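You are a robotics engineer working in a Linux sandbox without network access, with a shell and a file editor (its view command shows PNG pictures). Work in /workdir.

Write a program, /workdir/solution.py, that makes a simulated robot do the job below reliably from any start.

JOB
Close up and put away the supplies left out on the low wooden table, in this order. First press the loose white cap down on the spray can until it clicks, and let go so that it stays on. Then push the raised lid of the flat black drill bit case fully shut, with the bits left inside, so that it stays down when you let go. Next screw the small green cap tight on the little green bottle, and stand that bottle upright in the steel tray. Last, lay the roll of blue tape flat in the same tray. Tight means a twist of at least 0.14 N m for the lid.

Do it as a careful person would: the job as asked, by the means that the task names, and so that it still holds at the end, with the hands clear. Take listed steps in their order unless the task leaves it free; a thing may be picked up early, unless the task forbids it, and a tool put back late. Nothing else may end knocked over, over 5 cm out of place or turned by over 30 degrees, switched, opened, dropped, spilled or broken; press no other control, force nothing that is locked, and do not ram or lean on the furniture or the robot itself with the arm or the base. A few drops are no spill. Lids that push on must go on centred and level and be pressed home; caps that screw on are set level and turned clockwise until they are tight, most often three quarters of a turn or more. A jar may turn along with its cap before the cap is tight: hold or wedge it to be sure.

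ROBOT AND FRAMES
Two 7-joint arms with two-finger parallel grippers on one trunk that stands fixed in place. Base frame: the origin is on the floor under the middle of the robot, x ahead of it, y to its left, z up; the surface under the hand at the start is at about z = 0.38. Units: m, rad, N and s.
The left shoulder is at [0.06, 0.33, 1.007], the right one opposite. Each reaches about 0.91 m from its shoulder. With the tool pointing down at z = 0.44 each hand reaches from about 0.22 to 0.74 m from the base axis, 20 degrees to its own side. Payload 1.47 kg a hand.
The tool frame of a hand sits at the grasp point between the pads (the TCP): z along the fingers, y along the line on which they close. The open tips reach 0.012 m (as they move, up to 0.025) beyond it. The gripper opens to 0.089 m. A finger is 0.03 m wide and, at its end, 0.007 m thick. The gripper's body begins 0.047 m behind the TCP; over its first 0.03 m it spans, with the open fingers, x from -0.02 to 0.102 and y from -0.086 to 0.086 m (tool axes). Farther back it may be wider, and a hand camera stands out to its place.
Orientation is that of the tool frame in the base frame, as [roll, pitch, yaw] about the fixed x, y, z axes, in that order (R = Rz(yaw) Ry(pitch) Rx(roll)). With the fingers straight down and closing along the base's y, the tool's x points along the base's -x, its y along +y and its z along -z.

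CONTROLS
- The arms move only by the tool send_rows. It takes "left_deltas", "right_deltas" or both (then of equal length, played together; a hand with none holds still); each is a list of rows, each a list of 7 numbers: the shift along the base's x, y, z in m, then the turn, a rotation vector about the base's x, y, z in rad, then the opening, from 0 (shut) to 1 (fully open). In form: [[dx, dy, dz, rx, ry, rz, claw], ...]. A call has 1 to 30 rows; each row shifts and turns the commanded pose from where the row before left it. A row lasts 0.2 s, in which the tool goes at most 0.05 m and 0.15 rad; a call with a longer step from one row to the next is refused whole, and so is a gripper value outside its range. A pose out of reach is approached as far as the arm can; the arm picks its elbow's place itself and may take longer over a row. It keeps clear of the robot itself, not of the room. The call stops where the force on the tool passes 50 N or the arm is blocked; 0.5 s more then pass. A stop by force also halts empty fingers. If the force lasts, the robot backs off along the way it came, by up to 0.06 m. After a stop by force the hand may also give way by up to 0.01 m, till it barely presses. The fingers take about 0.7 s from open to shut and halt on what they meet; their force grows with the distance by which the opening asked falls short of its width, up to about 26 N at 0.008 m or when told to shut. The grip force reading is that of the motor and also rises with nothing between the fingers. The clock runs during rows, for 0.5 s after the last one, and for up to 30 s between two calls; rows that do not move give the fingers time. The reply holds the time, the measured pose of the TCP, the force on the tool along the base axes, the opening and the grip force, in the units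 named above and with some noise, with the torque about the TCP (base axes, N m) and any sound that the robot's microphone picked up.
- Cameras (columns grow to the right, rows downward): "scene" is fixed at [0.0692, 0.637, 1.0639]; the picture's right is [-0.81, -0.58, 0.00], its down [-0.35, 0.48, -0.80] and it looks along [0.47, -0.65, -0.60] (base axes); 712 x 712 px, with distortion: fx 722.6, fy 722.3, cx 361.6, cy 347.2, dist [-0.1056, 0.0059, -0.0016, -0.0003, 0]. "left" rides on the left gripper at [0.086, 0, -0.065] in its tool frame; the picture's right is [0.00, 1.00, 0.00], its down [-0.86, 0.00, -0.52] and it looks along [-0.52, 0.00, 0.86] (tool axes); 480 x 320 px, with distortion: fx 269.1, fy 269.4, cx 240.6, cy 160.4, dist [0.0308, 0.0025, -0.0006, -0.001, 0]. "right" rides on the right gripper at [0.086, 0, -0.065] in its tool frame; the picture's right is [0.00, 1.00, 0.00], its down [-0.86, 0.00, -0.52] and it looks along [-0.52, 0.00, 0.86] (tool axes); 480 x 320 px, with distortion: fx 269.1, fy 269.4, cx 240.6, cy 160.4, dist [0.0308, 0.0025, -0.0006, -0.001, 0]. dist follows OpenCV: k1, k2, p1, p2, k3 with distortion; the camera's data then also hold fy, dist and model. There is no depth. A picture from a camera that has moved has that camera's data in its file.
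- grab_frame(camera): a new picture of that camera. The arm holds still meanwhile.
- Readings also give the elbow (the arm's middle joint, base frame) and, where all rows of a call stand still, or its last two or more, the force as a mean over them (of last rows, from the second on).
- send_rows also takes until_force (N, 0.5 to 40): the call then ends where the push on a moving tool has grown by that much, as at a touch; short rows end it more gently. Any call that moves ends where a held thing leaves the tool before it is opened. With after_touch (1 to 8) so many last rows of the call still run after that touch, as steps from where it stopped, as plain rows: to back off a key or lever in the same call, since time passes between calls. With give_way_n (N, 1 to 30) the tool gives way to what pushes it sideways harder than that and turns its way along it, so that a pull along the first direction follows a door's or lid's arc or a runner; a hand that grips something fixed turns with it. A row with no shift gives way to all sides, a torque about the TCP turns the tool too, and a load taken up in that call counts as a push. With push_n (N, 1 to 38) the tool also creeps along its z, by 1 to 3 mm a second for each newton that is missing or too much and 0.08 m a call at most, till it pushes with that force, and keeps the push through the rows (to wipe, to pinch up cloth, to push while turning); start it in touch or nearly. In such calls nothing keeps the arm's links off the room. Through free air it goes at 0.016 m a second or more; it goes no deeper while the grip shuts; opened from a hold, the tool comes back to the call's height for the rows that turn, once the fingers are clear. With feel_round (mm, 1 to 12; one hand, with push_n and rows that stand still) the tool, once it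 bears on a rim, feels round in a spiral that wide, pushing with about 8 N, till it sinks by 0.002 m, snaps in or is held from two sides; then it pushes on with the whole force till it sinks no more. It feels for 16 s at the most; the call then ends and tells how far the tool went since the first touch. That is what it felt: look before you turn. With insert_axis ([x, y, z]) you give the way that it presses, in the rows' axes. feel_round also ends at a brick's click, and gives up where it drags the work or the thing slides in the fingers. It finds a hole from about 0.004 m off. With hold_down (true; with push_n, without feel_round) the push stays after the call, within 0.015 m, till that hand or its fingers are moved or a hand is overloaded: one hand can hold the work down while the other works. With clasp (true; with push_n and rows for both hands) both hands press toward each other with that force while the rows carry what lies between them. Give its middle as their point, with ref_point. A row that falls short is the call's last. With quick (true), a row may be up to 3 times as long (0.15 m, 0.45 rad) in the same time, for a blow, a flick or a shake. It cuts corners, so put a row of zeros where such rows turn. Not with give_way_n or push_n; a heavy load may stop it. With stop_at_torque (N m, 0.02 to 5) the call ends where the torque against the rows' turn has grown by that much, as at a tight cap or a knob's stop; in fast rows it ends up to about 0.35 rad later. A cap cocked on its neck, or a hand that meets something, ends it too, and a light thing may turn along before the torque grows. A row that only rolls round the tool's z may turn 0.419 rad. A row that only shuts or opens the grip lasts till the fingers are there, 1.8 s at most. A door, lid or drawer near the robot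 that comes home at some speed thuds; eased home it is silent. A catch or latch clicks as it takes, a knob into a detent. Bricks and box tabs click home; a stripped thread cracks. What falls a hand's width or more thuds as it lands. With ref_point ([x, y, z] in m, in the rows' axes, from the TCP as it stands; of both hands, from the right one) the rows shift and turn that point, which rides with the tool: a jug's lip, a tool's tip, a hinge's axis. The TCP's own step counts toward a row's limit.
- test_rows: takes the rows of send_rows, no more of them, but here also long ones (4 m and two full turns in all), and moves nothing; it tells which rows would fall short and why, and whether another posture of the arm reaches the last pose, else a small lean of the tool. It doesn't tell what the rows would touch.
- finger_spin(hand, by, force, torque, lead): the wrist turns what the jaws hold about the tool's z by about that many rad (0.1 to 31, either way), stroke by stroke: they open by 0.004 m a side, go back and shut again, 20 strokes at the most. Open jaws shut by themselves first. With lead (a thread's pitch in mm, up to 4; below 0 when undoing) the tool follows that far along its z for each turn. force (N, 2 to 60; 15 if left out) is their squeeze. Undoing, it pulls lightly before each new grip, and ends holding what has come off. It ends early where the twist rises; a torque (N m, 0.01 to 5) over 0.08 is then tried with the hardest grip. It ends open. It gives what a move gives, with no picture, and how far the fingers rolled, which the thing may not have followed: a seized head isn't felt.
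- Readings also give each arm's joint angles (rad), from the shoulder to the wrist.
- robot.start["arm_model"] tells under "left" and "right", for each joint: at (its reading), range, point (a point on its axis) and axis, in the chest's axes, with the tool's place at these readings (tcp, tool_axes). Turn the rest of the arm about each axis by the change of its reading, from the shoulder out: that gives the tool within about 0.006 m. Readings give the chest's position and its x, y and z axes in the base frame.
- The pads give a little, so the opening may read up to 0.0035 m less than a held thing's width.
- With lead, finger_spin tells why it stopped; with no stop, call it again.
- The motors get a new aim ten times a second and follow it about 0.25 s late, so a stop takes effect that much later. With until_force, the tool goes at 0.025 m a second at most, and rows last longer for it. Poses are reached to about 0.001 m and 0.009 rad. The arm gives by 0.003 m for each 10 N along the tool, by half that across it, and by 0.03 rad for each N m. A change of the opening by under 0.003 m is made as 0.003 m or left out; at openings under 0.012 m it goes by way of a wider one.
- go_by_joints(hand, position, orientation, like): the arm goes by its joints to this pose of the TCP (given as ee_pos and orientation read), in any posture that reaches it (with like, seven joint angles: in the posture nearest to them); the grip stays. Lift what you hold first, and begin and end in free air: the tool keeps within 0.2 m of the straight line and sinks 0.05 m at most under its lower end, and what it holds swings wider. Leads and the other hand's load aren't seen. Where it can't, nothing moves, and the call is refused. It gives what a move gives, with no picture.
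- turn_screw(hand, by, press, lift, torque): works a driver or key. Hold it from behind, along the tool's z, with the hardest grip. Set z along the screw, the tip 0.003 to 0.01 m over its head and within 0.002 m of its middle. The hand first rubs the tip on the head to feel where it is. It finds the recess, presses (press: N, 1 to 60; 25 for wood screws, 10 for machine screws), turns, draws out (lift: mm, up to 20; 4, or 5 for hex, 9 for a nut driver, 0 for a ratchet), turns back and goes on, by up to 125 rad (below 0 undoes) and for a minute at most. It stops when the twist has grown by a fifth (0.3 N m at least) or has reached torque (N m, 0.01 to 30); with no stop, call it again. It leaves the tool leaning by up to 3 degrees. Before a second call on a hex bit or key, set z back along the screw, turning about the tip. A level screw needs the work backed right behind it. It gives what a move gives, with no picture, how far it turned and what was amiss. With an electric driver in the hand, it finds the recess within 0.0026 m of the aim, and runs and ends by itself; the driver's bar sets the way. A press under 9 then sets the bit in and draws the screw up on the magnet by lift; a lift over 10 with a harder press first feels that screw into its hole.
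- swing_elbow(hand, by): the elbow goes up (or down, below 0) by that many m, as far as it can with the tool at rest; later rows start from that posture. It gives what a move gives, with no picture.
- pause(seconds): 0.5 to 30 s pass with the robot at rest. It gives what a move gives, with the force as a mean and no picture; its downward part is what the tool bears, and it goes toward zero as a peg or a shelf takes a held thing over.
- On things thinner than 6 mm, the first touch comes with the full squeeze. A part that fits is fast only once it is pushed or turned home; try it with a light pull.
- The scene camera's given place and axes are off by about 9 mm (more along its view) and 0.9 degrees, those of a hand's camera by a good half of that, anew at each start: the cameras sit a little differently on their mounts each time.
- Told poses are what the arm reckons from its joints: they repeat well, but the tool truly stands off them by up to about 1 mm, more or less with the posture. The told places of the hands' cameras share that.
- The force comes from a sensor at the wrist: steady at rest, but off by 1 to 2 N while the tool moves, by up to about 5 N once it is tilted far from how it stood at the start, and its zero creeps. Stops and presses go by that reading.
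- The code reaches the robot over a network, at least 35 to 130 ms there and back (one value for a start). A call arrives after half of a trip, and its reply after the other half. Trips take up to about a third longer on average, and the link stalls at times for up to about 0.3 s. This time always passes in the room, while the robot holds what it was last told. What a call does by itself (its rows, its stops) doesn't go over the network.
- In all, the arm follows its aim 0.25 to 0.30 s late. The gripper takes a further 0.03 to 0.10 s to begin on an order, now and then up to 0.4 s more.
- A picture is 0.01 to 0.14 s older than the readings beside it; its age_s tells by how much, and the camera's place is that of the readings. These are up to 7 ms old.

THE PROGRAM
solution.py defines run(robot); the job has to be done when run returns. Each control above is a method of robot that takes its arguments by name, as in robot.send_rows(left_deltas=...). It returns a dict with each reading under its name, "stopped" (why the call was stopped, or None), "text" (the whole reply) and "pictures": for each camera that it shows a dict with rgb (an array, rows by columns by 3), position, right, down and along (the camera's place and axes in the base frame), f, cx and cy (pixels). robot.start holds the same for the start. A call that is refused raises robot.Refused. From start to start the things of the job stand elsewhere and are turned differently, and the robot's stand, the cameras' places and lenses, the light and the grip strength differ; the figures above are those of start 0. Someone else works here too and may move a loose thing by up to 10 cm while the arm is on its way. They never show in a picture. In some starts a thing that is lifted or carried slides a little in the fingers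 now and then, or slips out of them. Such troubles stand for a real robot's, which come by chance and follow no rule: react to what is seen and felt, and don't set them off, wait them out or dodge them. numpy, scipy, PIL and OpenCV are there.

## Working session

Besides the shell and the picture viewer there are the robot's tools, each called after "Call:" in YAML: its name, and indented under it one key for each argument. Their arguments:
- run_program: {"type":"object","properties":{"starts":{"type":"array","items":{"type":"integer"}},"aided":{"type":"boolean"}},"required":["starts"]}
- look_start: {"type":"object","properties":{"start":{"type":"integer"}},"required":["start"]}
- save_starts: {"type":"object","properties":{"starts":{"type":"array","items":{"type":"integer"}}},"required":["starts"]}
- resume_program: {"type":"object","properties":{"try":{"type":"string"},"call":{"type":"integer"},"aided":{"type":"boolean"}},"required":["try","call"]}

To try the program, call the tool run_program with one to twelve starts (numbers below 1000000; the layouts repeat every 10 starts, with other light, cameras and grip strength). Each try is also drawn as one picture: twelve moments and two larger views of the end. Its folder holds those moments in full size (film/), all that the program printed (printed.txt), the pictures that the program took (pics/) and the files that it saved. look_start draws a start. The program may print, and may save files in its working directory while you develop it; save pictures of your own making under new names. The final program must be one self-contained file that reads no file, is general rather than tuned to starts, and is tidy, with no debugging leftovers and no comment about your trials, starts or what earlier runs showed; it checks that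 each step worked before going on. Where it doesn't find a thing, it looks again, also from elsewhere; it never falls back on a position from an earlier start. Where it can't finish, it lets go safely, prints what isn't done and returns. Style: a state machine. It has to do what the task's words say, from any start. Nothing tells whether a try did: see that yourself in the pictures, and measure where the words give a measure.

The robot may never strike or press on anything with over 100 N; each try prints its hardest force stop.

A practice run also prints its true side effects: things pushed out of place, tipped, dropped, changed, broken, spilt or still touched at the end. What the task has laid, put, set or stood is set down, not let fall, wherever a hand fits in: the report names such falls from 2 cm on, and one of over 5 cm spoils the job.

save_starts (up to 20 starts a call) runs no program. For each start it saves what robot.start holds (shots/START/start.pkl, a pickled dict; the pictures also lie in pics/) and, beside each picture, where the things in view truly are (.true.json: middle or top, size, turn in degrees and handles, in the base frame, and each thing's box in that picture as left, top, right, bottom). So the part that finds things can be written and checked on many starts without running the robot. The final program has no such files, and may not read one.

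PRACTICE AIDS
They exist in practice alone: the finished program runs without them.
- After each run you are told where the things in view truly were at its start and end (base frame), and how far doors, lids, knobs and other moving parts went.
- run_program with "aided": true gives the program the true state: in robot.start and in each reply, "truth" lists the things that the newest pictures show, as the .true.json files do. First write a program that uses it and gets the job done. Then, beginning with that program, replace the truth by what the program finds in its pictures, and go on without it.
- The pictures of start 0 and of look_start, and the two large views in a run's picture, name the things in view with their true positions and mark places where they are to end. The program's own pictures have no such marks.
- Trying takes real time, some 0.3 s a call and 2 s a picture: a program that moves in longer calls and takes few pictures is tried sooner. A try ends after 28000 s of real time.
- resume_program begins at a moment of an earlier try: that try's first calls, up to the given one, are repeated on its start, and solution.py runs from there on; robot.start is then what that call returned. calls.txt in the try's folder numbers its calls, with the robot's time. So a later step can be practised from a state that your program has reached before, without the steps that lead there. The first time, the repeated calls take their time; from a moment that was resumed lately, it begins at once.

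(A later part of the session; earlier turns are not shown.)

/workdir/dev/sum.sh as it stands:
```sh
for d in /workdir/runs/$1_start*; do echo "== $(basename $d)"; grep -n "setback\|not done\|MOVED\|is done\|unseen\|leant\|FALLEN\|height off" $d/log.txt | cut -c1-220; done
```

Call:
run_program:
  starts: [100,101,102,103,104,105,106,107,108,109,110,111]

```text
start 100: the program ran to its end; ended at 439 s after 310 calls; force stops 0; side effects: none; picture: runs/039_start100/film.png
truly, at the start (base frame, m): spray can middle [0.383, -0.396, 0.469], turned 67.0 degrees; drill bit case lid middle [0.545, 0.01, 0.428], turned to 100.0 degrees (shut 0.0, open 120.0); empty oil bottle middle [0.7, 0.169, 0.444], turned -156.0 degrees; bolt dish top [0.311, 0.009, 0.384], turned -5.0 degrees; insulating tape middle [0.409, 0.137, 0.389], turned -175.0 degrees; lid middle [0.28, -0.17, 0.406], turned -90.0 degrees; lid middle [0.57, 0.25, 0.388], turned -90.0 degrees; job sheet middle [0.556, 0.135, 0.381], its own corners [[0.511, 0.214, 0.38], [0.466, 0.119, 0.381], [0.6, 0.057, 0.38], [0.645, 0.152, 0.38]], 100% lying open; drill bit case middle [0.51, 0.01, 0.39], turned -90.0 degrees; drill bit middle [0.524, 0.01, 0.387], turned -90.0 degrees; drill bit middle [0.51, 0.015, 0.387], turned -90.0 degrees; drill bit middle [0.496, 0.02, 0.387], turned -90.0 degrees; parts tray middle [0.311, 0.009, 0.392], turned -5.0 degrees
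truly, at the end (base frame, m): spray can middle [0.382, -0.394, 0.469], turned 67.0 degrees; drill bit case lid middle [0.511, 0.008, 0.403], turned to -0.0 degrees (shut 0.0, open 120.0); empty oil bottle middle [0.266, 0.001, 0.448], turned 41.0 degrees; bolt dish top [0.311, 0.009, 0.384], turned -5.0 degrees; insulating tape middle [0.342, 0.006, 0.393], turned -132.0 degrees; lid middle [0.382, -0.394, 0.553], turned 4.0 degrees; lid middle [0.266, 0.001, 0.508], turned 146.0 degrees
truly, parts that move: drill bit case lid turns from 0 (shut) to 120 (open) degrees: 100 at the start, -0 to 100 on the way, -0 at the end

start 101: the program ran to its end; ended at 432 s after 306 calls; force stops 0; side effects: none; picture: runs/039_start101/film.png
truly, at the start (base frame, m): spray can middle [0.518, -0.203, 0.469], turned -45.0 degrees; drill bit case lid middle [0.545, 0.01, 0.428], turned to 100.0 degrees (shut 0.0, open 120.0); empty oil bottle middle [0.678, -0.028, 0.444], turned 129.0 degrees; bolt dish top [0.311, -0.003, 0.384], turned 83.0 degrees; insulating tape middle [0.43, 0.12, 0.389], turned -90.0 degrees; lid middle [0.28, -0.17, 0.406], turned -90.0 degrees; lid middle [0.57, 0.25, 0.388], turned -90.0 degrees; box bolt middle [0.265, -0.038, 0.39], turned 48.0 degrees; parts tray middle [0.311, -0.003, 0.392], turned 83.0 degrees; drill bit case middle [0.51, 0.01, 0.39], turned -90.0 degrees; drill bit middle [0.524, 0.01, 0.387], turned -90.0 degrees; drill bit middle [0.51, 0.015, 0.387], turned -90.0 degrees; drill bit middle [0.496, 0.02, 0.387], turned -90.0 degrees; job sheet middle [0.556, 0.135, 0.381], its own corners [[0.511, 0.214, 0.38], [0.466, 0.119, 0.381], [0.6, 0.057, 0.38], [0.645, 0.152, 0.38]], 100%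 lying open; box bolt middle [0.271, 0.011, 0.39], turned 48.0 degrees
truly, at the end (base frame, m): spray can middle [0.518, -0.203, 0.469], turned -45.0 degrees; drill bit case lid middle [0.511, 0.008, 0.403], turned to -0.0 degrees (shut 0.0, open 120.0); empty oil bottle middle [0.316, -0.048, 0.448], turned 121.0 degrees; bolt dish top [0.311, -0.003, 0.384], turned 83.0 degrees; insulating tape middle [0.319, 0.02, 0.393], turned 124.0 degrees; lid middle [0.518, -0.203, 0.553], turned 13.0 degrees; lid middle [0.316, -0.048, 0.508], turned -167.0 degrees
truly, parts that move: drill bit case lid turns from 0 (shut) to 120 (open) degrees: 100 at the start, -0 to 100 on the way, -0 at the end

start 102: the program ran to its end; ended at 398 s after 305 calls; force stops 0; side effects: none; picture: runs/039_start102/film.png
truly, at the start (base frame, m): spray can middle [0.37, -0.26, 0.469], turned -153.0 degrees; drill bit case lid middle [0.595, 0.06, 0.428], turned to 100.0 degrees (shut 0.0, open 120.0); empty oil bottle middle [0.72, 0.187, 0.444], turned -28.0 degrees; bolt dish top [0.405, 0.012, 0.384], turned -177.0 degrees; insulating tape middle [0.432, 0.17, 0.389], turned 88.0 degrees; box bolt middle [0.447, -0.027, 0.39], turned 147.0 degrees; lid middle [0.33, -0.12, 0.406], turned -90.0 degrees; box bolt middle [0.397, -0.03, 0.39], turned 148.0 degrees; drill bit case middle [0.56, 0.06, 0.39], turned -90.0 degrees; parts tray middle [0.405, 0.012, 0.392], turned -177.0 degrees; drill bit middle [0.574, 0.06, 0.387], turned -90.0 degrees; drill bit middle [0.56, 0.065, 0.387], turned -90.0 degrees; drill bit middle [0.546, 0.07, 0.387], turned -90.0 degrees
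truly, at the end (base frame, m): spray can middle [0.37, -0.26, 0.469], turned -153.0 degrees; drill bit case lid middle [0.561, 0.058, 0.403], turned to -0.0 degrees (shut 0.0, open 120.0); empty oil bottle middle [0.449, 0.024, 0.448], turned 161.0 degrees; bolt dish top [0.405, 0.012, 0.384], turned -177.0 degrees; insulating tape middle [0.375, 0.01, 0.393], turned 11.0 degrees; lid middle [0.37, -0.26, 0.553], turned -90.0 degrees; lid middle [0.449, 0.024, 0.508], turned 161.0 degrees; seat lock hook middle [0.4, 0.69, 0.724], slid to -0.0 (shut 0.0, open 0.012); box bolt middle [0.397, -0.03, 0.39], turned 148.0 degrees; box bolt middle [0.447, -0.027, 0.39], turned 147.0 degrees
truly, parts that move: drill bit case lid turns from 0 (shut) to 120 (open) degrees: 100 at the start, -0 to 100 on the way, -0 at the end; seat lock hook slides from 0 (shut) to 12 (open) mm: -0 at the start, -0 to -0 on the way, -0 at the end

start 103: the program ran to its end; ended at 420 s after 308 calls; force stops 0; side effects: none; picture: runs/039_start103/film.png
truly, at the start (base frame, m): spray can middle [0.337, -0.251, 0.469], turned 43.0 degrees; drill bit case lid middle [0.545, 0.11, 0.428], turned to 100.0 degrees (shut 0.0, open 120.0); empty oil bottle middle [0.709, 0.258, 0.444], turned 143.0 degrees; bolt dish top [0.417, -0.084, 0.384], turned -74.0 degrees; insulating tape middle [0.43, 0.22, 0.389], turned -90.0 degrees; job sheet middle [0.556, 0.235, 0.381], its own corners [[0.511, 0.314, 0.38], [0.466, 0.219, 0.381], [0.601, 0.157, 0.38], [0.645, 0.252, 0.38]], 100% lying open; drill bit middle [0.496, 0.12, 0.387], turned -90.0 degrees; drill bit middle [0.51, 0.115, 0.387], turned -90.0 degrees; drill bit middle [0.524, 0.11, 0.387],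 turned -90.0 degrees; drill bit case middle [0.51, 0.11, 0.39], turned -90.0 degrees; lid middle [0.57, 0.35, 0.388], turned -90.0 degrees; box bolt middle [0.459, -0.082, 0.39], turned -109.0 degrees; parts tray middle [0.417, -0.084, 0.392], turned -74.0 degrees; box bolt middle [0.445, -0.034, 0.39], turned -109.0 degrees; lid middle [0.28, -0.07, 0.406], turned -90.0 degrees
truly, at the end (base frame, m): spray can middle [0.338, -0.25, 0.469], turned 43.0 degrees; drill bit case lid middle [0.512, 0.109, 0.403], turned to -0.0 degrees (shut 0.0, open 120.0); empty oil bottle middle [0.397, -0.046, 0.448], turned 159.0 degrees; bolt dish top [0.417, -0.084, 0.384], turned -74.0 degrees; insulating tape middle [0.427, -0.12, 0.393], turned -174.0 degrees; lid middle [0.338, -0.25, 0.553], turned -88.0 degrees; lid middle [0.397, -0.046, 0.508], turned -141.0 degrees; parts tray middle [0.417, -0.084, 0.392], turned -74.0 degrees; box bolt middle [0.459, -0.082, 0.39], turned -109.0 degrees; job sheet middle [0.556, 0.235, 0.381], its own corners [[0.511, 0.314, 0.38], [0.466, 0.219, 0.381], [0.601, 0.157, 0.38], [0.645, 0.252, 0.38]], 100% lying open; box bolt middle [0.445, -0.034, 0.39], turned -109.0 degrees
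truly, parts that move: drill bit case lid turns from 0 (shut) to 120 (open) degrees: 100 at the start, -0 to 100 on the way, -0 at the end

start 104: the program ran to its end; ended at 396 s after 304 calls; force stops 0; side effects: none; picture: runs/039_start104/film.png
truly, at the start (base frame, m): spray can middle [0.568, -0.135, 0.469], turned -37.0 degrees; drill bit case lid middle [0.545, 0.06, 0.428], turned to 100.0 degrees (shut 0.0, open 120.0); empty oil bottle middle [0.656, 0.106, 0.444], turned -82.0 degrees; bolt dish top [0.346, 0.022, 0.384], turned -79.0 degrees; insulating tape middle [0.43, 0.17, 0.389], turned -90.0 degrees; lid middle [0.28, -0.12, 0.406], turned -90.0 degrees; lid middle [0.57, 0.3, 0.388], turned -90.0 degrees; job sheet middle [0.556, 0.185, 0.381], its own corners [[0.511, 0.264, 0.38], [0.466, 0.169, 0.381], [0.601, 0.107, 0.38], [0.645, 0.202, 0.38]], 100% lying open; box bolt middle [0.388, 0.021, 0.39], turned -114.0 degrees; drill bit middle [0.496, 0.07, 0.387], turned -90.0 degrees; drill bit middle [0.51, 0.065, 0.387], turned -90.0 degrees; parts tray middle [0.346, 0.022, 0.392], turned -79.0 degrees; drill bit middle [0.524, 0.06, 0.387], turned -90.0 degrees; drill bit case middle [0.51, 0.06, 0.39], turned -90.0 degrees; box bolt middle [0.379, 0.07, 0.39], turned -114.0 degrees
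truly, at the end (base frame, m): spray can middle [0.565, -0.134, 0.469], turned -37.0 degrees; drill bit case lid middle [0.511, 0.062, 0.403], turned to -0.0 degrees (shut 0.0, open 120.0); empty oil bottle middle [0.328, 0.063, 0.448], turned -79.0 degrees; bolt dish top [0.346, 0.022, 0.384], turned -79.0 degrees; insulating tape middle [0.352, -0.008, 0.393], turned -125.0 degrees; lid middle [0.565, -0.134, 0.553], turned -27.0 degrees; lid middle [0.328, 0.063, 0.508], turned -168.0 degrees
truly, parts that move: drill bit case lid turns from 0 (shut) to 120 (open) degrees: 100 at the start, -0 to 100 on the way, -0 at the end

start 105: the program ran to its end; ended at 567 s after 399 calls; force stops 0; side effects: none; picture: runs/039_start105/film.png
truly, at the start (base frame, m): spray can middle [0.597, -0.023, 0.469], turned -78.0 degrees; drill bit case lid middle [0.545, 0.06, 0.428], turned to 100.0 degrees (shut 0.0, open 120.0); empty oil bottle middle [0.656, 0.16, 0.444], turned 107.0 degrees; bolt dish top [0.356, 0.036, 0.384], turned 92.0 degrees; insulating tape middle [0.43, 0.17, 0.389], turned -90.0 degrees; lid middle [0.57, 0.3, 0.388], turned -90.0 degrees; lid middle [0.28, -0.12, 0.406], turned -90.0 degrees; box bolt middle [0.317, -0.006, 0.39], turned 57.0 degrees; parts tray middle [0.356, 0.036, 0.392], turned 92.0 degrees; drill bit case middle [0.51, 0.06, 0.39], turned -90.0 degrees; drill bit middle [0.524, 0.06, 0.387], turned -90.0 degrees; drill bit middle [0.51, 0.065, 0.387], turned -90.0 degrees; drill bit middle [0.496, 0.07, 0.387], turned -90.0 degrees; box bolt middle [0.314, 0.044, 0.39], turned 57.0 degrees; job sheet middle [0.556, 0.185, 0.381], its own corners [[0.511, 0.264, 0.38], [0.466, 0.169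, 0.381], [0.601, 0.107, 0.38], [0.645, 0.202, 0.38]], 100% lying open
truly, at the end (base frame, m): spray can middle [0.597, -0.022, 0.469], turned -78.0 degrees; drill bit case lid middle [0.511, 0.058, 0.403], turned to -0.0 degrees (shut 0.0, open 120.0); empty oil bottle middle [0.368, -0.009, 0.448], turned 21.0 degrees; bolt dish top [0.356, 0.036, 0.384], turned 92.0 degrees; insulating tape middle [0.353, 0.067, 0.393], turned 56.0 degrees; lid middle [0.368, -0.009, 0.508], turned 157.0 degrees; lid middle [0.597, -0.022, 0.553], turned -4.0 degrees; box bolt middle [0.317, -0.006, 0.39], turned 57.0 degrees
truly, parts that move: drill bit case lid turns from 0 (shut) to 120 (open) degrees: 100 at the start, -0 to 100 on the way, -0 at the end

start 106: the program ran to its end; ended at 406 s after 296 calls; force stops 0; side effects: none; picture: runs/039_start106/film.png
truly, at the start (base frame, m): spray can middle [0.498, -0.139, 0.469], turned 89.0 degrees; drill bit case lid middle [0.545, 0.01, 0.428], turned to 100.0 degrees (shut 0.0, open 120.0); empty oil bottle middle [0.685, 0.08, 0.444], turned 95.0 degrees; bolt dish top [0.29, -0.02, 0.384], turned -91.0 degrees; insulating tape middle [0.419, 0.006, 0.389], turned -74.0 degrees; job sheet middle [0.556, 0.135, 0.381], its own corners [[0.511, 0.214, 0.38], [0.466, 0.119, 0.381], [0.6, 0.057, 0.38], [0.645, 0.152, 0.38]], 100% lying open; drill bit middle [0.496, 0.02, 0.387], turned -90.0 degrees; lid middle [0.57, 0.25, 0.388], turned -90.0 degrees; lid middle [0.28, -0.17, 0.406], turned -90.0 degrees; drill bit middle [0.51, 0.015, 0.387], turned -90.0 degrees; box bolt middle [0.332, 0.02, 0.39], turned -126.0 degrees; drill bit case middle [0.51, 0.01, 0.39], turned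 -90.0 degrees; drill bit middle [0.524, 0.01, 0.387], turned -90.0 degrees; box bolt middle [0.331, -0.03, 0.39], turned -126.0 degrees; parts tray middle [0.29, -0.02, 0.392], turned -91.0 degrees
truly, at the end (base frame, m): spray can middle [0.498, -0.139, 0.469], turned 89.0 degrees; drill bit case lid middle [0.512, 0.008, 0.403], turned to -0.0 degrees (shut 0.0, open 120.0); empty oil bottle middle [0.282, 0.024, 0.448], turned 129.0 degrees; bolt dish top [0.29, -0.02, 0.384], turned -91.0 degrees; insulating tape middle [0.289, -0.055, 0.393], turned 168.0 degrees; lid middle [0.498, -0.139, 0.553], turned -168.0 degrees; lid middle [0.282, 0.024, 0.508], turned -140.0 degrees; job sheet middle [0.556, 0.135, 0.381], its own corners [[0.511, 0.214, 0.38], [0.466, 0.119, 0.381], [0.6, 0.057, 0.38], [0.645, 0.152, 0.38]], 100% lying open
truly, parts that move: drill bit case lid turns from 0 (shut) to 120 (open) degrees: 100 at the start, -0 to 100 on the way, -0 at the end

start 107: the program ran to its end; ended at 419 s after 302 calls; force stops 0; side effects: none; picture: runs/039_start107/film.png
truly, at the start (base frame, m): spray can middle [0.46, -0.164, 0.469], turned -158.0 degrees; drill bit case lid middle [0.545, 0.11, 0.428], turned to 100.0 degrees (shut 0.0, open 120.0); empty oil bottle middle [0.726, 0.166, 0.444], turned -2.0 degrees; bolt dish top [0.374, 0.085, 0.384], turned 81.0 degrees; insulating tape middle [0.43, 0.22, 0.389], turned -90.0 degrees; lid middle [0.57, 0.35, 0.388], turned -90.0 degrees; job sheet middle [0.556, 0.236, 0.381], its own corners [[0.511, 0.314, 0.38], [0.466, 0.219, 0.381], [0.6, 0.157, 0.38], [0.645, 0.252, 0.38]], 100% lying open; drill bit middle [0.496, 0.12, 0.387], turned -90.0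 degrees; drill bit middle [0.51, 0.115, 0.387], turned -90.0 degrees; box bolt middle [0.335, 0.101, 0.39], turned 46.0 degrees; drill bit case middle [0.51, 0.11, 0.39], turned -90.0 degrees; drill bit middle [0.524, 0.11, 0.387], turned -90.0 degrees; parts tray middle [0.374, 0.085, 0.392], turned 81.0 degrees; box bolt middle [0.327, 0.051, 0.39], turned 46.0 degrees; lid middle [0.28, -0.07, 0.406], turned -90.0 degrees
truly, at the end (base frame, m): spray can middle [0.46, -0.164, 0.469], turned -158.0 degrees; drill bit case lid middle [0.513, 0.109, 0.403], turned to -0.0 degrees (shut 0.0, open 120.0); empty oil bottle middle [0.377, 0.039, 0.448], turned -11.0 degrees; bolt dish top [0.374, 0.085, 0.384], turned 81.0 degrees; insulating tape middle [0.382, 0.115, 0.393], turned 39.0 degrees; lid middle [0.46, -0.164, 0.553], turned 12.0 degrees; lid middle [0.377, 0.039, 0.508], turned 176.0 degrees
truly, parts that move: drill bit case lid turns from 0 (shut) to 120 (open) degrees: 100 at the start, -0 to 100 on the way, -0 at the end

start 108: the program ran to its end; ended at 1328 s after 843 calls; force stops 0; side effects: none; picture: runs/039_start108/film.png
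truly, at the start (base frame, m): spray can middle [0.598, -0.285, 0.469], turned -28.0 degrees; drill bit case lid middle [0.545, -0.19, 0.428], turned to 100.0 degrees (shut 0.0, open 120.0); empty oil bottle middle [0.726, -0.116, 0.444], turned 1.0 degrees; bolt dish top [0.361, -0.234, 0.384], turned 147.0 degrees; insulating tape middle [0.395, -0.079, 0.389], turned -22.0 degrees; lid middle [0.28, -0.37, 0.406], turned -90.0 degrees; box bolt middle [0.372, -0.291, 0.39], turned 112.0 degrees; lid middle [0.57, 0.05, 0.388], turned -90.0 degrees; box bolt middle [0.331, -0.263, 0.39], turned 112.0 degrees; job sheet middle [0.556, -0.065, 0.381], its own corners [[0.511, 0.014, 0.38], [0.466, -0.081, 0.381], [0.6, -0.143, 0.38], [0.645, -0.048, 0.38]], 100% lying open; parts tray middle [0.361, -0.234, 0.392], turned 147.0 degrees; drill bit case middle [0.51, -0.19, 0.39], turned -90.0 degrees; drill bit middle [0.524, -0.19, 0.387], turned -90.0 degrees; drill bit middle [0.496, -0.18, 0.387], turned -90.0 degrees; drill bit middle [0.51, -0.185, 0.387], turned -90.0 degrees
truly, at the end (base frame, m): spray can middle [0.598, -0.284, 0.469], turned -28.0 degrees; drill bit case lid middle [0.51, -0.19, 0.403], turned to -0.0 degrees (shut 0.0, open 120.0); empty oil bottle middle [0.593, -0.076, 0.444], turned -10.0 degrees; bolt dish top [0.361, -0.234, 0.384], turned 147.0 degrees; insulating tape middle [0.395, -0.079, 0.389], turned -22.0 degrees; lid middle [0.598, -0.284, 0.553], turned 19.0 degrees; box bolt middle [0.372, -0.291, 0.39], turned 112.0 degrees; lid middle [0.57, 0.05, 0.388], turned -90.0 degrees; box bolt middle [0.331, -0.263, 0.39], turned 112.0 degrees
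truly, parts that move: drill bit case lid turns from 0 (shut) to 120 (open) degrees: 100 at the start, -0 to 100 on the way, -0 at the end

start 109: the program ran to its end; ended at 65 s after 53 calls; force stops 17, the hardest at 62 N; side effects: none; picture: runs/039_start109/film.png
truly, at the start (base frame, m): spray can middle [0.502, -0.241, 0.469], turned 53.0 degrees; drill bit case lid middle [0.545, 0.01, 0.428], turned to 100.0 degrees (shut 0.0, open 120.0); empty oil bottle middle [0.665, 0.084, 0.444], turned -69.0 degrees; bolt dish top [0.299, -0.017, 0.384], turned -21.0 degrees; insulating tape middle [0.43, 0.12, 0.389], turned -90.0 degrees; lid middle [0.57, 0.25, 0.388], turned -90.0 degrees; job sheet middle [0.556, 0.136, 0.381], its own corners [[0.511, 0.214, 0.38], [0.466, 0.119, 0.381], [0.6, 0.057, 0.38], [0.645, 0.152, 0.38]], 100% lying open; drill bit middle [0.51, 0.015, 0.387], turned -90.0 degrees; drill bit middle [0.496, 0.02, 0.387], turned -90.0 degrees; drill bit middle [0.524, 0.01, 0.387], turned -90.0 degrees; drill bit case middle [0.51, 0.01, 0.39], turned -90.0 degrees
truly, at the end (base frame, m): spray can middle [0.502, -0.241, 0.469], turned 53.0 degrees; drill bit case lid middle [0.545, 0.01, 0.428], turned to 100.0 degrees (shut 0.0, open 120.0); empty oil bottle middle [0.665, 0.084, 0.444], turned -69.0 degrees; bolt dish top [0.299, -0.017, 0.384], turned -21.0 degrees; insulating tape middle [0.43, 0.12, 0.389], turned -90.0 degrees; lid middle [0.57, 0.25, 0.388], turned -90.0 degrees; job sheet middle [0.556, 0.136, 0.381], its own corners [[0.511, 0.214, 0.38], [0.466, 0.119, 0.381], [0.6, 0.057, 0.38], [0.645, 0.152, 0.38]], 100% lying open; drill bit middle [0.496, 0.02, 0.387], turned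 -90.0 degrees; drill bit middle [0.51, 0.015, 0.387], turned -90.0 degrees; box bolt middle [0.322, 0.018, 0.39], turned -56.0 degrees; box bolt middle [0.276, 0.036, 0.39], turned -56.0 degrees; drill bit case middle [0.51, 0.01, 0.39], turned -90.0 degrees; drill bit middle [0.524, 0.01, 0.387], turned -90.0 degrees; parts tray middle [0.299, -0.017, 0.392], turned -21.0 degrees
truly, parts that move: drill bit case lid turns from 0 (shut) to 120 (open) degrees: 100 at the start, 100 to 100 on the way, 100 at the end

start 110: the program ran to its end; ended at 564 s after 396 calls; force stops 0; side effects: none; picture: runs/039_start110/film.png
truly, at the start (base frame, m): spray can middle [0.383, -0.396, 0.469], turned 67.0 degrees; drill bit case lid middle [0.545, 0.01, 0.428], turned to 100.0 degrees (shut 0.0, open 120.0); empty oil bottle middle [0.7, 0.169, 0.444], turned -156.0 degrees; bolt dish top [0.311, 0.009, 0.384], turned -5.0 degrees; insulating tape middle [0.409, 0.137, 0.389], turned -175.0 degrees; lid middle [0.28, -0.17, 0.406], turned -90.0 degrees; lid middle [0.57, 0.25, 0.388], turned -90.0 degrees; job sheet middle [0.556, 0.135, 0.381], its own corners [[0.511, 0.214, 0.38], [0.466, 0.119, 0.381], [0.6, 0.057, 0.38], [0.645, 0.152, 0.38]], 100% lying open; parts tray middle [0.311, 0.009, 0.392], turned -5.0 degrees
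truly, at the end (base frame, m): spray can middle [0.382, -0.395, 0.469], turned 67.0 degrees; drill bit case lid middle [0.511, 0.009, 0.403], turned to -0.0 degrees (shut 0.0, open 120.0); empty oil bottle middle [0.267, 0.001, 0.448], turned -37.0 degrees; bolt dish top [0.311, 0.009, 0.384], turned -5.0 degrees; insulating tape middle [0.336, 0.002, 0.393], turned -149.0 degrees; lid middle [0.382, -0.395, 0.553], turned 4.0 degrees; lid middle [0.267, 0.001, 0.508], turned 44.0 degrees
truly, parts that move: drill bit case lid turns from 0 (shut) to 120 (open) degrees: 100 at the start, -0 to 100 on the way, -0 at the end

start 111: the program ran to its end; ended at 406 s after 298 calls; force stops 0; side effects: none; picture: runs/039_start111/film.png
truly, at the start (base frame, m): spray can middle [0.518, -0.203, 0.469], turned -45.0 degrees; drill bit case lid middle [0.545, 0.01, 0.428], turned to 100.0 degrees (shut 0.0, open 120.0); empty oil bottle middle [0.678, -0.028, 0.444], turned 129.0 degrees; bolt dish top [0.311, -0.003, 0.384], turned 83.0 degrees; insulating tape middle [0.43, 0.12, 0.389], turned -90.0 degrees; lid middle [0.28, -0.17, 0.406], turned -90.0 degrees; job sheet middle [0.556, 0.135, 0.381], its own corners [[0.511, 0.214, 0.38], [0.466, 0.119, 0.381], [0.6, 0.057, 0.38], [0.645, 0.152, 0.38]], 100% lying open; drill bit middle [0.496, 0.02, 0.387], turned -90.0 degrees; lid middle [0.57, 0.25, 0.388], turned -90.0 degrees; drill bit middle [0.51, 0.015, 0.387], turned -90.0 degrees; drill bit case middle [0.51, 0.01, 0.39], turned -90.0 degrees; drill bit middle [0.524, 0.01, 0.387], turned -90.0 degrees; parts tray middle [0.311, -0.003, 0.392], turned 83.0 degrees; box bolt middle [0.271, 0.011, 0.39], turned 48.0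 degrees; box bolt middle [0.265, -0.038, 0.39], turned 48.0 degrees
truly, at the end (base frame, m): spray can middle [0.517, -0.203, 0.469], turned -45.0 degrees; drill bit case lid middle [0.512, 0.008, 0.403], turned to -0.0 degrees (shut 0.0, open 120.0); empty oil bottle middle [0.317, -0.048, 0.448], turned 130.0 degrees; bolt dish top [0.311, -0.003, 0.384], turned 83.0 degrees; insulating tape middle [0.315, 0.031, 0.393], turned -39.0 degrees; lid middle [0.517, -0.203, 0.553], turned 13.0 degrees; lid middle [0.317, -0.048, 0.508], turned -150.0 degrees; job sheet middle [0.556, 0.135, 0.381], its own corners [[0.511, 0.214, 0.38], [0.466, 0.119, 0.381], [0.6, 0.057, 0.38], [0.645, 0.152, 0.38]], 100% lying open
truly, parts that move: drill bit case lid turns from 0 (shut) to 120 (open) degrees: 100 at the start, -0 to 100 on the way, -0 at the end
```

```bash
cd /workdir/dev; sh sum.sh 039 2>&1 | cut -c1-200 | grep -v "^==\|is done" | head -40; head -24 /workdir/runs/039_start109/log.txt | cut -c1-330
```

```text
89:    HELD white cap unseen 
206:  setback: the screwing hand cannot get ready
92:    HELD white cap unseen 
200:  setback: the green cap cannot be gripped
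312:  setback: the green cap cannot be gripped
424:  setback: the green cap cannot be gripped
586:  setback: the green cap cannot be gripped
745:  setback: the green cap cannot be gripped
856:  setback: the green cap cannot be gripped
1015:  setback: the green cap cannot be gripped
1126:  setback: the green cap cannot be gripped
1152:not done: the green cap is not tight on the bottle
1153:not done: the bottle does not stand in the tray
1154:not done: the tape does not lie in the tray
8:  setback: the right arm did not get through: stopped in row 4 (right hand): the force on the tool passed its limit at 50 N (the readings are from after the stop); the commanded pose is now the meas
14:  setback (note) by joints
18:  setback: the right arm did not get through: stopped in row 4 (right hand): the force on the tool passed its limit at 50 N (the readings are from after the stop); the commanded pose is now the mea
24:  setback (note) by joints
28:  setback: the right arm did not get through: stopped in row 6 (right hand): the force on the tool passed its limit at 50 N (the readings are from after the stop); the commanded pose is now the mea
34:  setback (note) by joints
38:  setback: the right arm did not get through: stopped in row 8 (right hand): the force on the tool passed its limit at 52 N (the readings are from after the stop); the commanded pose is now the mea
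44:  setback (note) by joints
48:  setback: the right arm did not get through: stopped in row 8 (right hand): the force on the tool passed its limit at 58 N (the readings are from after the stop); the commanded pose is now the mea
54:  setback (note) by joints
58:  setback: the right arm did not get through: stopped in row 9 (right hand): the force on the tool passed its limit at 60 N (the readings are from after the stop); the commanded pose is now the mea
64:  setback (note) by joints
68:  setback: the right arm did not get through: stopped in row 10 (right hand): the force on the tool passed its limit at 62 N (the readings are from after the stop); the commanded pose is now the me
74:  setback (note) by joints
78:  setback: the right arm did not get through: stopped in row 8 (right hand): the force on the tool passed its limit at 55 N (the readings are from after the stop); the commanded pose is now the mea
84:  setback (note) by joints
88:  setback: the right arm did not get through: stopped in row 9 (right hand): the force on the tool passed its limit at 52 N (the readings are from after the stop); the commanded pose is now the mea
89:not done: the white cap is not on the can
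90:not done: the white cap is not pressed home
91:not done: the drill bit case is not shut
92:not done: the green cap is not tight on the bottle
93:not done: the bottle does not stand in the tray
94:not done: the tape does not lie in the tray
203:  setback: the screwing hand cannot get ready
survey
    l 1.7 [0.4195, 0.1973, 0.7599] yaw -0.11 tilt 0.00 F [0.2, 0.0, 0.7] Tz -0.01 o 0.0888 q [-0.4, 0.2, 0.7, 2.6, -0.3, 0.4, -2.7]
    take up [-0.396  0.211  0.703  2.56  -0.325  0.438 -2.662] [-0.1999  0.2712  0.5     2.4064 -0.0559  0.6737 -2.6028]
    l 2.8 [0.4201, 0.1967, 0.7598] yaw 0.20 tilt 0.20 F [-0.2, -0.2, 0.0] Tz -0.01 o 0.0888 q [-0.2, 0.3, 0.5, 2.4, -0.1, 0.7, -2.6]
    l 3.6 [0.4194, 0.1976, 0.76] yaw 0.19 tilt 0.20 F [-0.2, -0.5, 0.2] Tz -0.03 o 0.0888 q [-0.2, 0.3, 0.5, 2.4, -0.1, 0.7, -2.6]
    look 0
    r 5.0 [0.3471, -0.5322, 0.7757] yaw 0.12 tilt 0.01 F [-1.8, 1.4, 1.4] Tz -0.15 o 0.0888 q [-0.6, 0.0, -0.0, 2.7, -0.0, 0.4, 2.4] stopped in row 4 (right hand): the force on the tool passed its limit at 50 N (the readings are from after the stop); the commanded pose is now the me
  setback: the right arm did not get through: stopped in row 4 (right hand): the force on the tool passed its limit at 50 N (the readings are from after the stop); the commanded pose is now the measured one
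recover
    l 5.8 [0.4201, 0.1966, 0.7608] yaw 0.19 tilt 0.20 F [0.3, 0.0, 0.5] Tz -0.01 o 0.0888 q [-0.2, 0.3, 0.5, 2.4, -0.1, 0.7, -2.6]
    r 6.6 [0.3468, -0.532, 0.7758] yaw 0.13 tilt 0.01 F [-1.2, 1.6, 0.4] Tz -0.09 o 0.0888 q [-0.6, 0.0, -0.0, 2.7, -0.0, 0.5, 2.4]
    l 7.3 [0.4201, 0.1966, 0.7608] yaw 0.19 tilt 0.20 F [0.3, -0.2, 0.4] Tz -0.01 o 0.0888 q [-0.2, 0.3, 0.5, 2.4, -0.1, 0.7, -2.6]
    r 8.2 [0.3471, -0.5325, 0.7757] yaw 0.12 tilt 0.01 F [-0.1, 0.0, 0.0] Tz 0.01 o 0.0888 q [-0.6, 0.0, -0.0, 2.7, 0.0, 0.4, 2.4]
  setback (note) by joints
    take up [-0.609  0.021 -0.007  2.679  0.012  0.442  2.391] [-1.0618  0.3542  0.5     2.2924 -0.1112  0.7164 -2.5588]
    r 10.1 [0.3321, -0.5331, 0.7716] yaw 0.38 tilt 0.04 F [-0.6, 0.6, -0.2] Tz 0.0 o 0.0888 q [-0.6, -0.0, -0.0, 2.7, 0.1, 0.4, 2.1] stopped (right hand): the force on the tool passed its limit at 50 N (the readings are from after the stop); the commanded pose is now the measured on
    r 11.3 [0.3421, -0.5326, 0.7689] yaw 0.20 tilt 0.01 F [-1.0, 0.7, 0.3] Tz -0.05 o 0.0888 q [-0.6, 0.0, -0.0, 2.7, 0.0, 0.4, 2.3] stopped in row 4 (right hand): the force on the tool passed its limit at 50 N (the readings are from after the stop); the commanded pose is now the me
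  setback: the right arm did not get through: stopped in row 4 (right hand): the force on the tool passed its limit at 50 N (the readings are from after the stop); the commanded pose is now the measured one
recover
    l 12.1 [0.4202, 0.1967, 0.7608] yaw 0.19 tilt 0.20 F [0.8, -0.4, 0.3] Tz -0.03 o 0.0888 q [-0.2, 0.3, 0.5, 2.4, -0.1, 0.7, -2.6]
    r 12.8 [0.342, -0.5324, 0.769] yaw 0.20 tilt 0.00 F [-0.4, 0.4, 0.4] Tz -0.04 o 0.0888 q [-0.6, 0.0, -0.0, 2.7, 0.0, 0.4, 2.3]
    l 13.6 [0.4201, 0.1967, 0.7608] yaw 0.19 tilt 0.20 F [0.6, -0.3, 0.1] Tz -0.03 o 0.0888 q [-0.2, 0.3, 0.5, 2.4, -0.1, 0.7, -2.6]
    r 14.5 [0.3419, -0.5323, 0.7691] yaw 0.20 tilt 0.00 F [-0.6, 0.6, 0.5] Tz -0.05 o 0.0888 q [-0.6, 0.0, -0.0, 2.7, 0.0, 0.4, 2.3]
  setback (note) by joints
```

View /workdir/runs/039_start109/film.png

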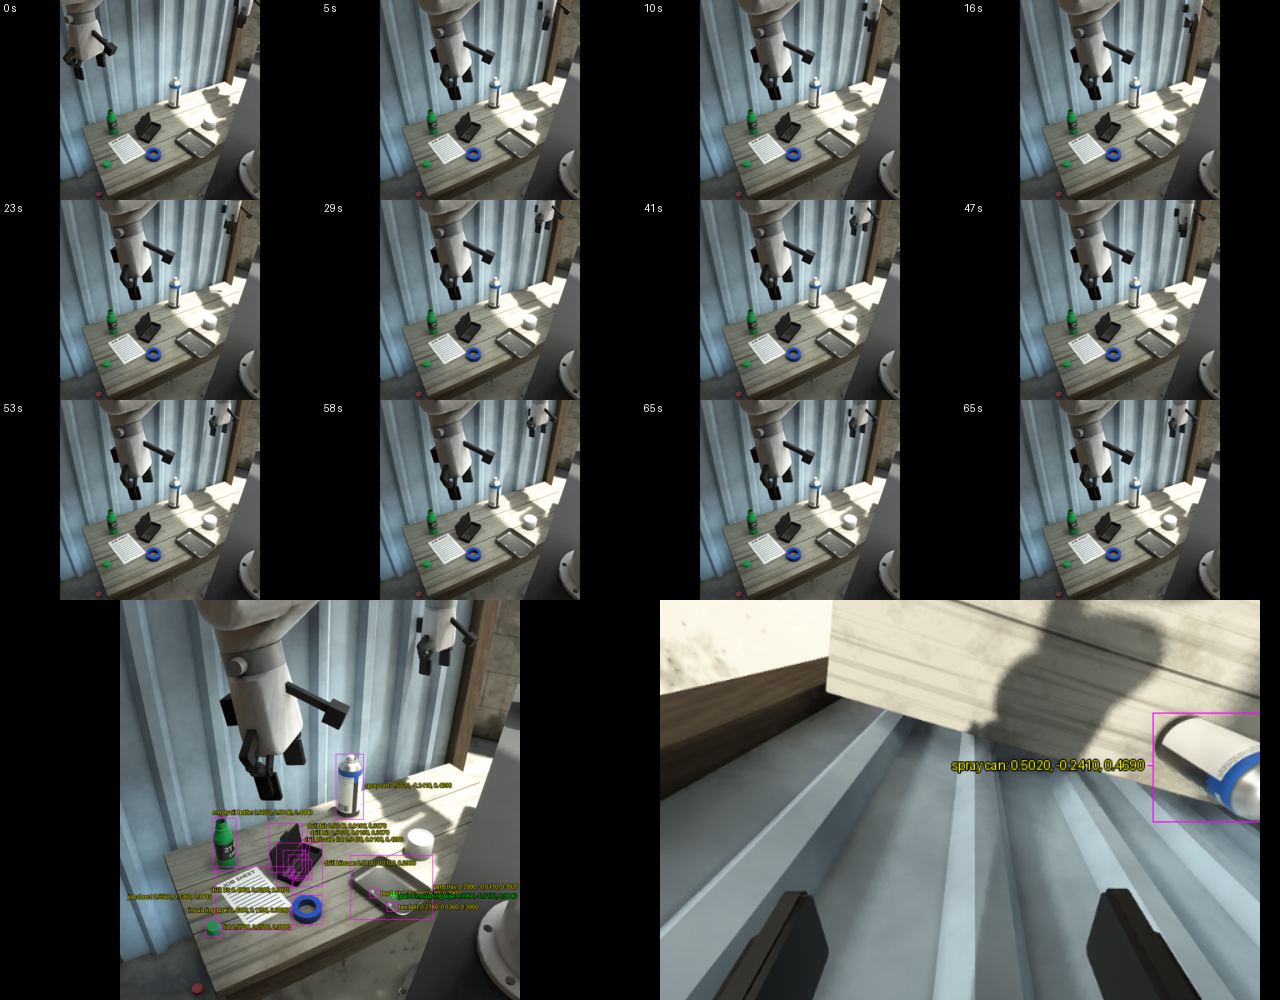

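Call:
save_starts:
  starts: [109,119,129,139,149,159,169,179,189,199,200,201,202,203,204,205,206,207,208,209]

```text
shots/109: start.pkl, pics/000_scene.true.json, pics/000_right.true.json, pics/000_left.true.json
shots/119: start.pkl, pics/000_scene.true.json, pics/000_right.true.json, pics/000_left.true.json
shots/129: start.pkl, pics/000_scene.true.json, pics/000_right.true.json, pics/000_left.true.json
shots/139: start.pkl, pics/000_scene.true.json, pics/000_right.true.json, pics/000_left.true.json
shots/149: start.pkl, pics/000_scene.true.json, pics/000_right.true.json, pics/000_left.true.json
shots/159: start.pkl, pics/000_scene.true.json, pics/000_right.true.json, pics/000_left.true.json
shots/169: start.pkl, pics/000_scene.true.json, pics/000_right.true.json, pics/000_left.true.json
shots/179: start.pkl, pics/000_scene.true.json, pics/000_right.true.json, pics/000_left.true.json
shots/189: start.pkl, pics/000_scene.true.json, pics/000_right.true.json, pics/000_left.true.json
shots/199: start.pkl, pics/000_scene.true.json, pics/000_right.true.json, pics/000_left.true.json
shots/200: start.pkl, pics/000_scene.true.json, pics/000_right.true.json, pics/000_left.true.json
shots/201: start.pkl, pics/000_scene.true.json, pics/000_right.true.json, pics/000_left.true.json
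shots/202: start.pkl, pics/000_scene.true.json, pics/000_right.true.json, pics/000_left.true.json
shots/203: start.pkl, pics/000_scene.true.json, pics/000_right.true.json, pics/000_left.true.json
shots/204: start.pkl, pics/000_scene.true.json, pics/000_right.true.json, pics/000_left.true.json
shots/205: start.pkl, pics/000_scene.true.json, pics/000_right.true.json, pics/000_left.true.json
shots/206: start.pkl, pics/000_scene.true.json, pics/000_right.true.json, pics/000_left.true.json
shots/207: start.pkl, pics/000_scene.true.json, pics/000_right.true.json, pics/000_left.true.json
shots/208: start.pkl, pics/000_scene.true.json, pics/000_right.true.json, pics/000_left.true.json
shots/209: start.pkl, pics/000_scene.true.json, pics/000_right.true.json, pics/000_left.true.json
```

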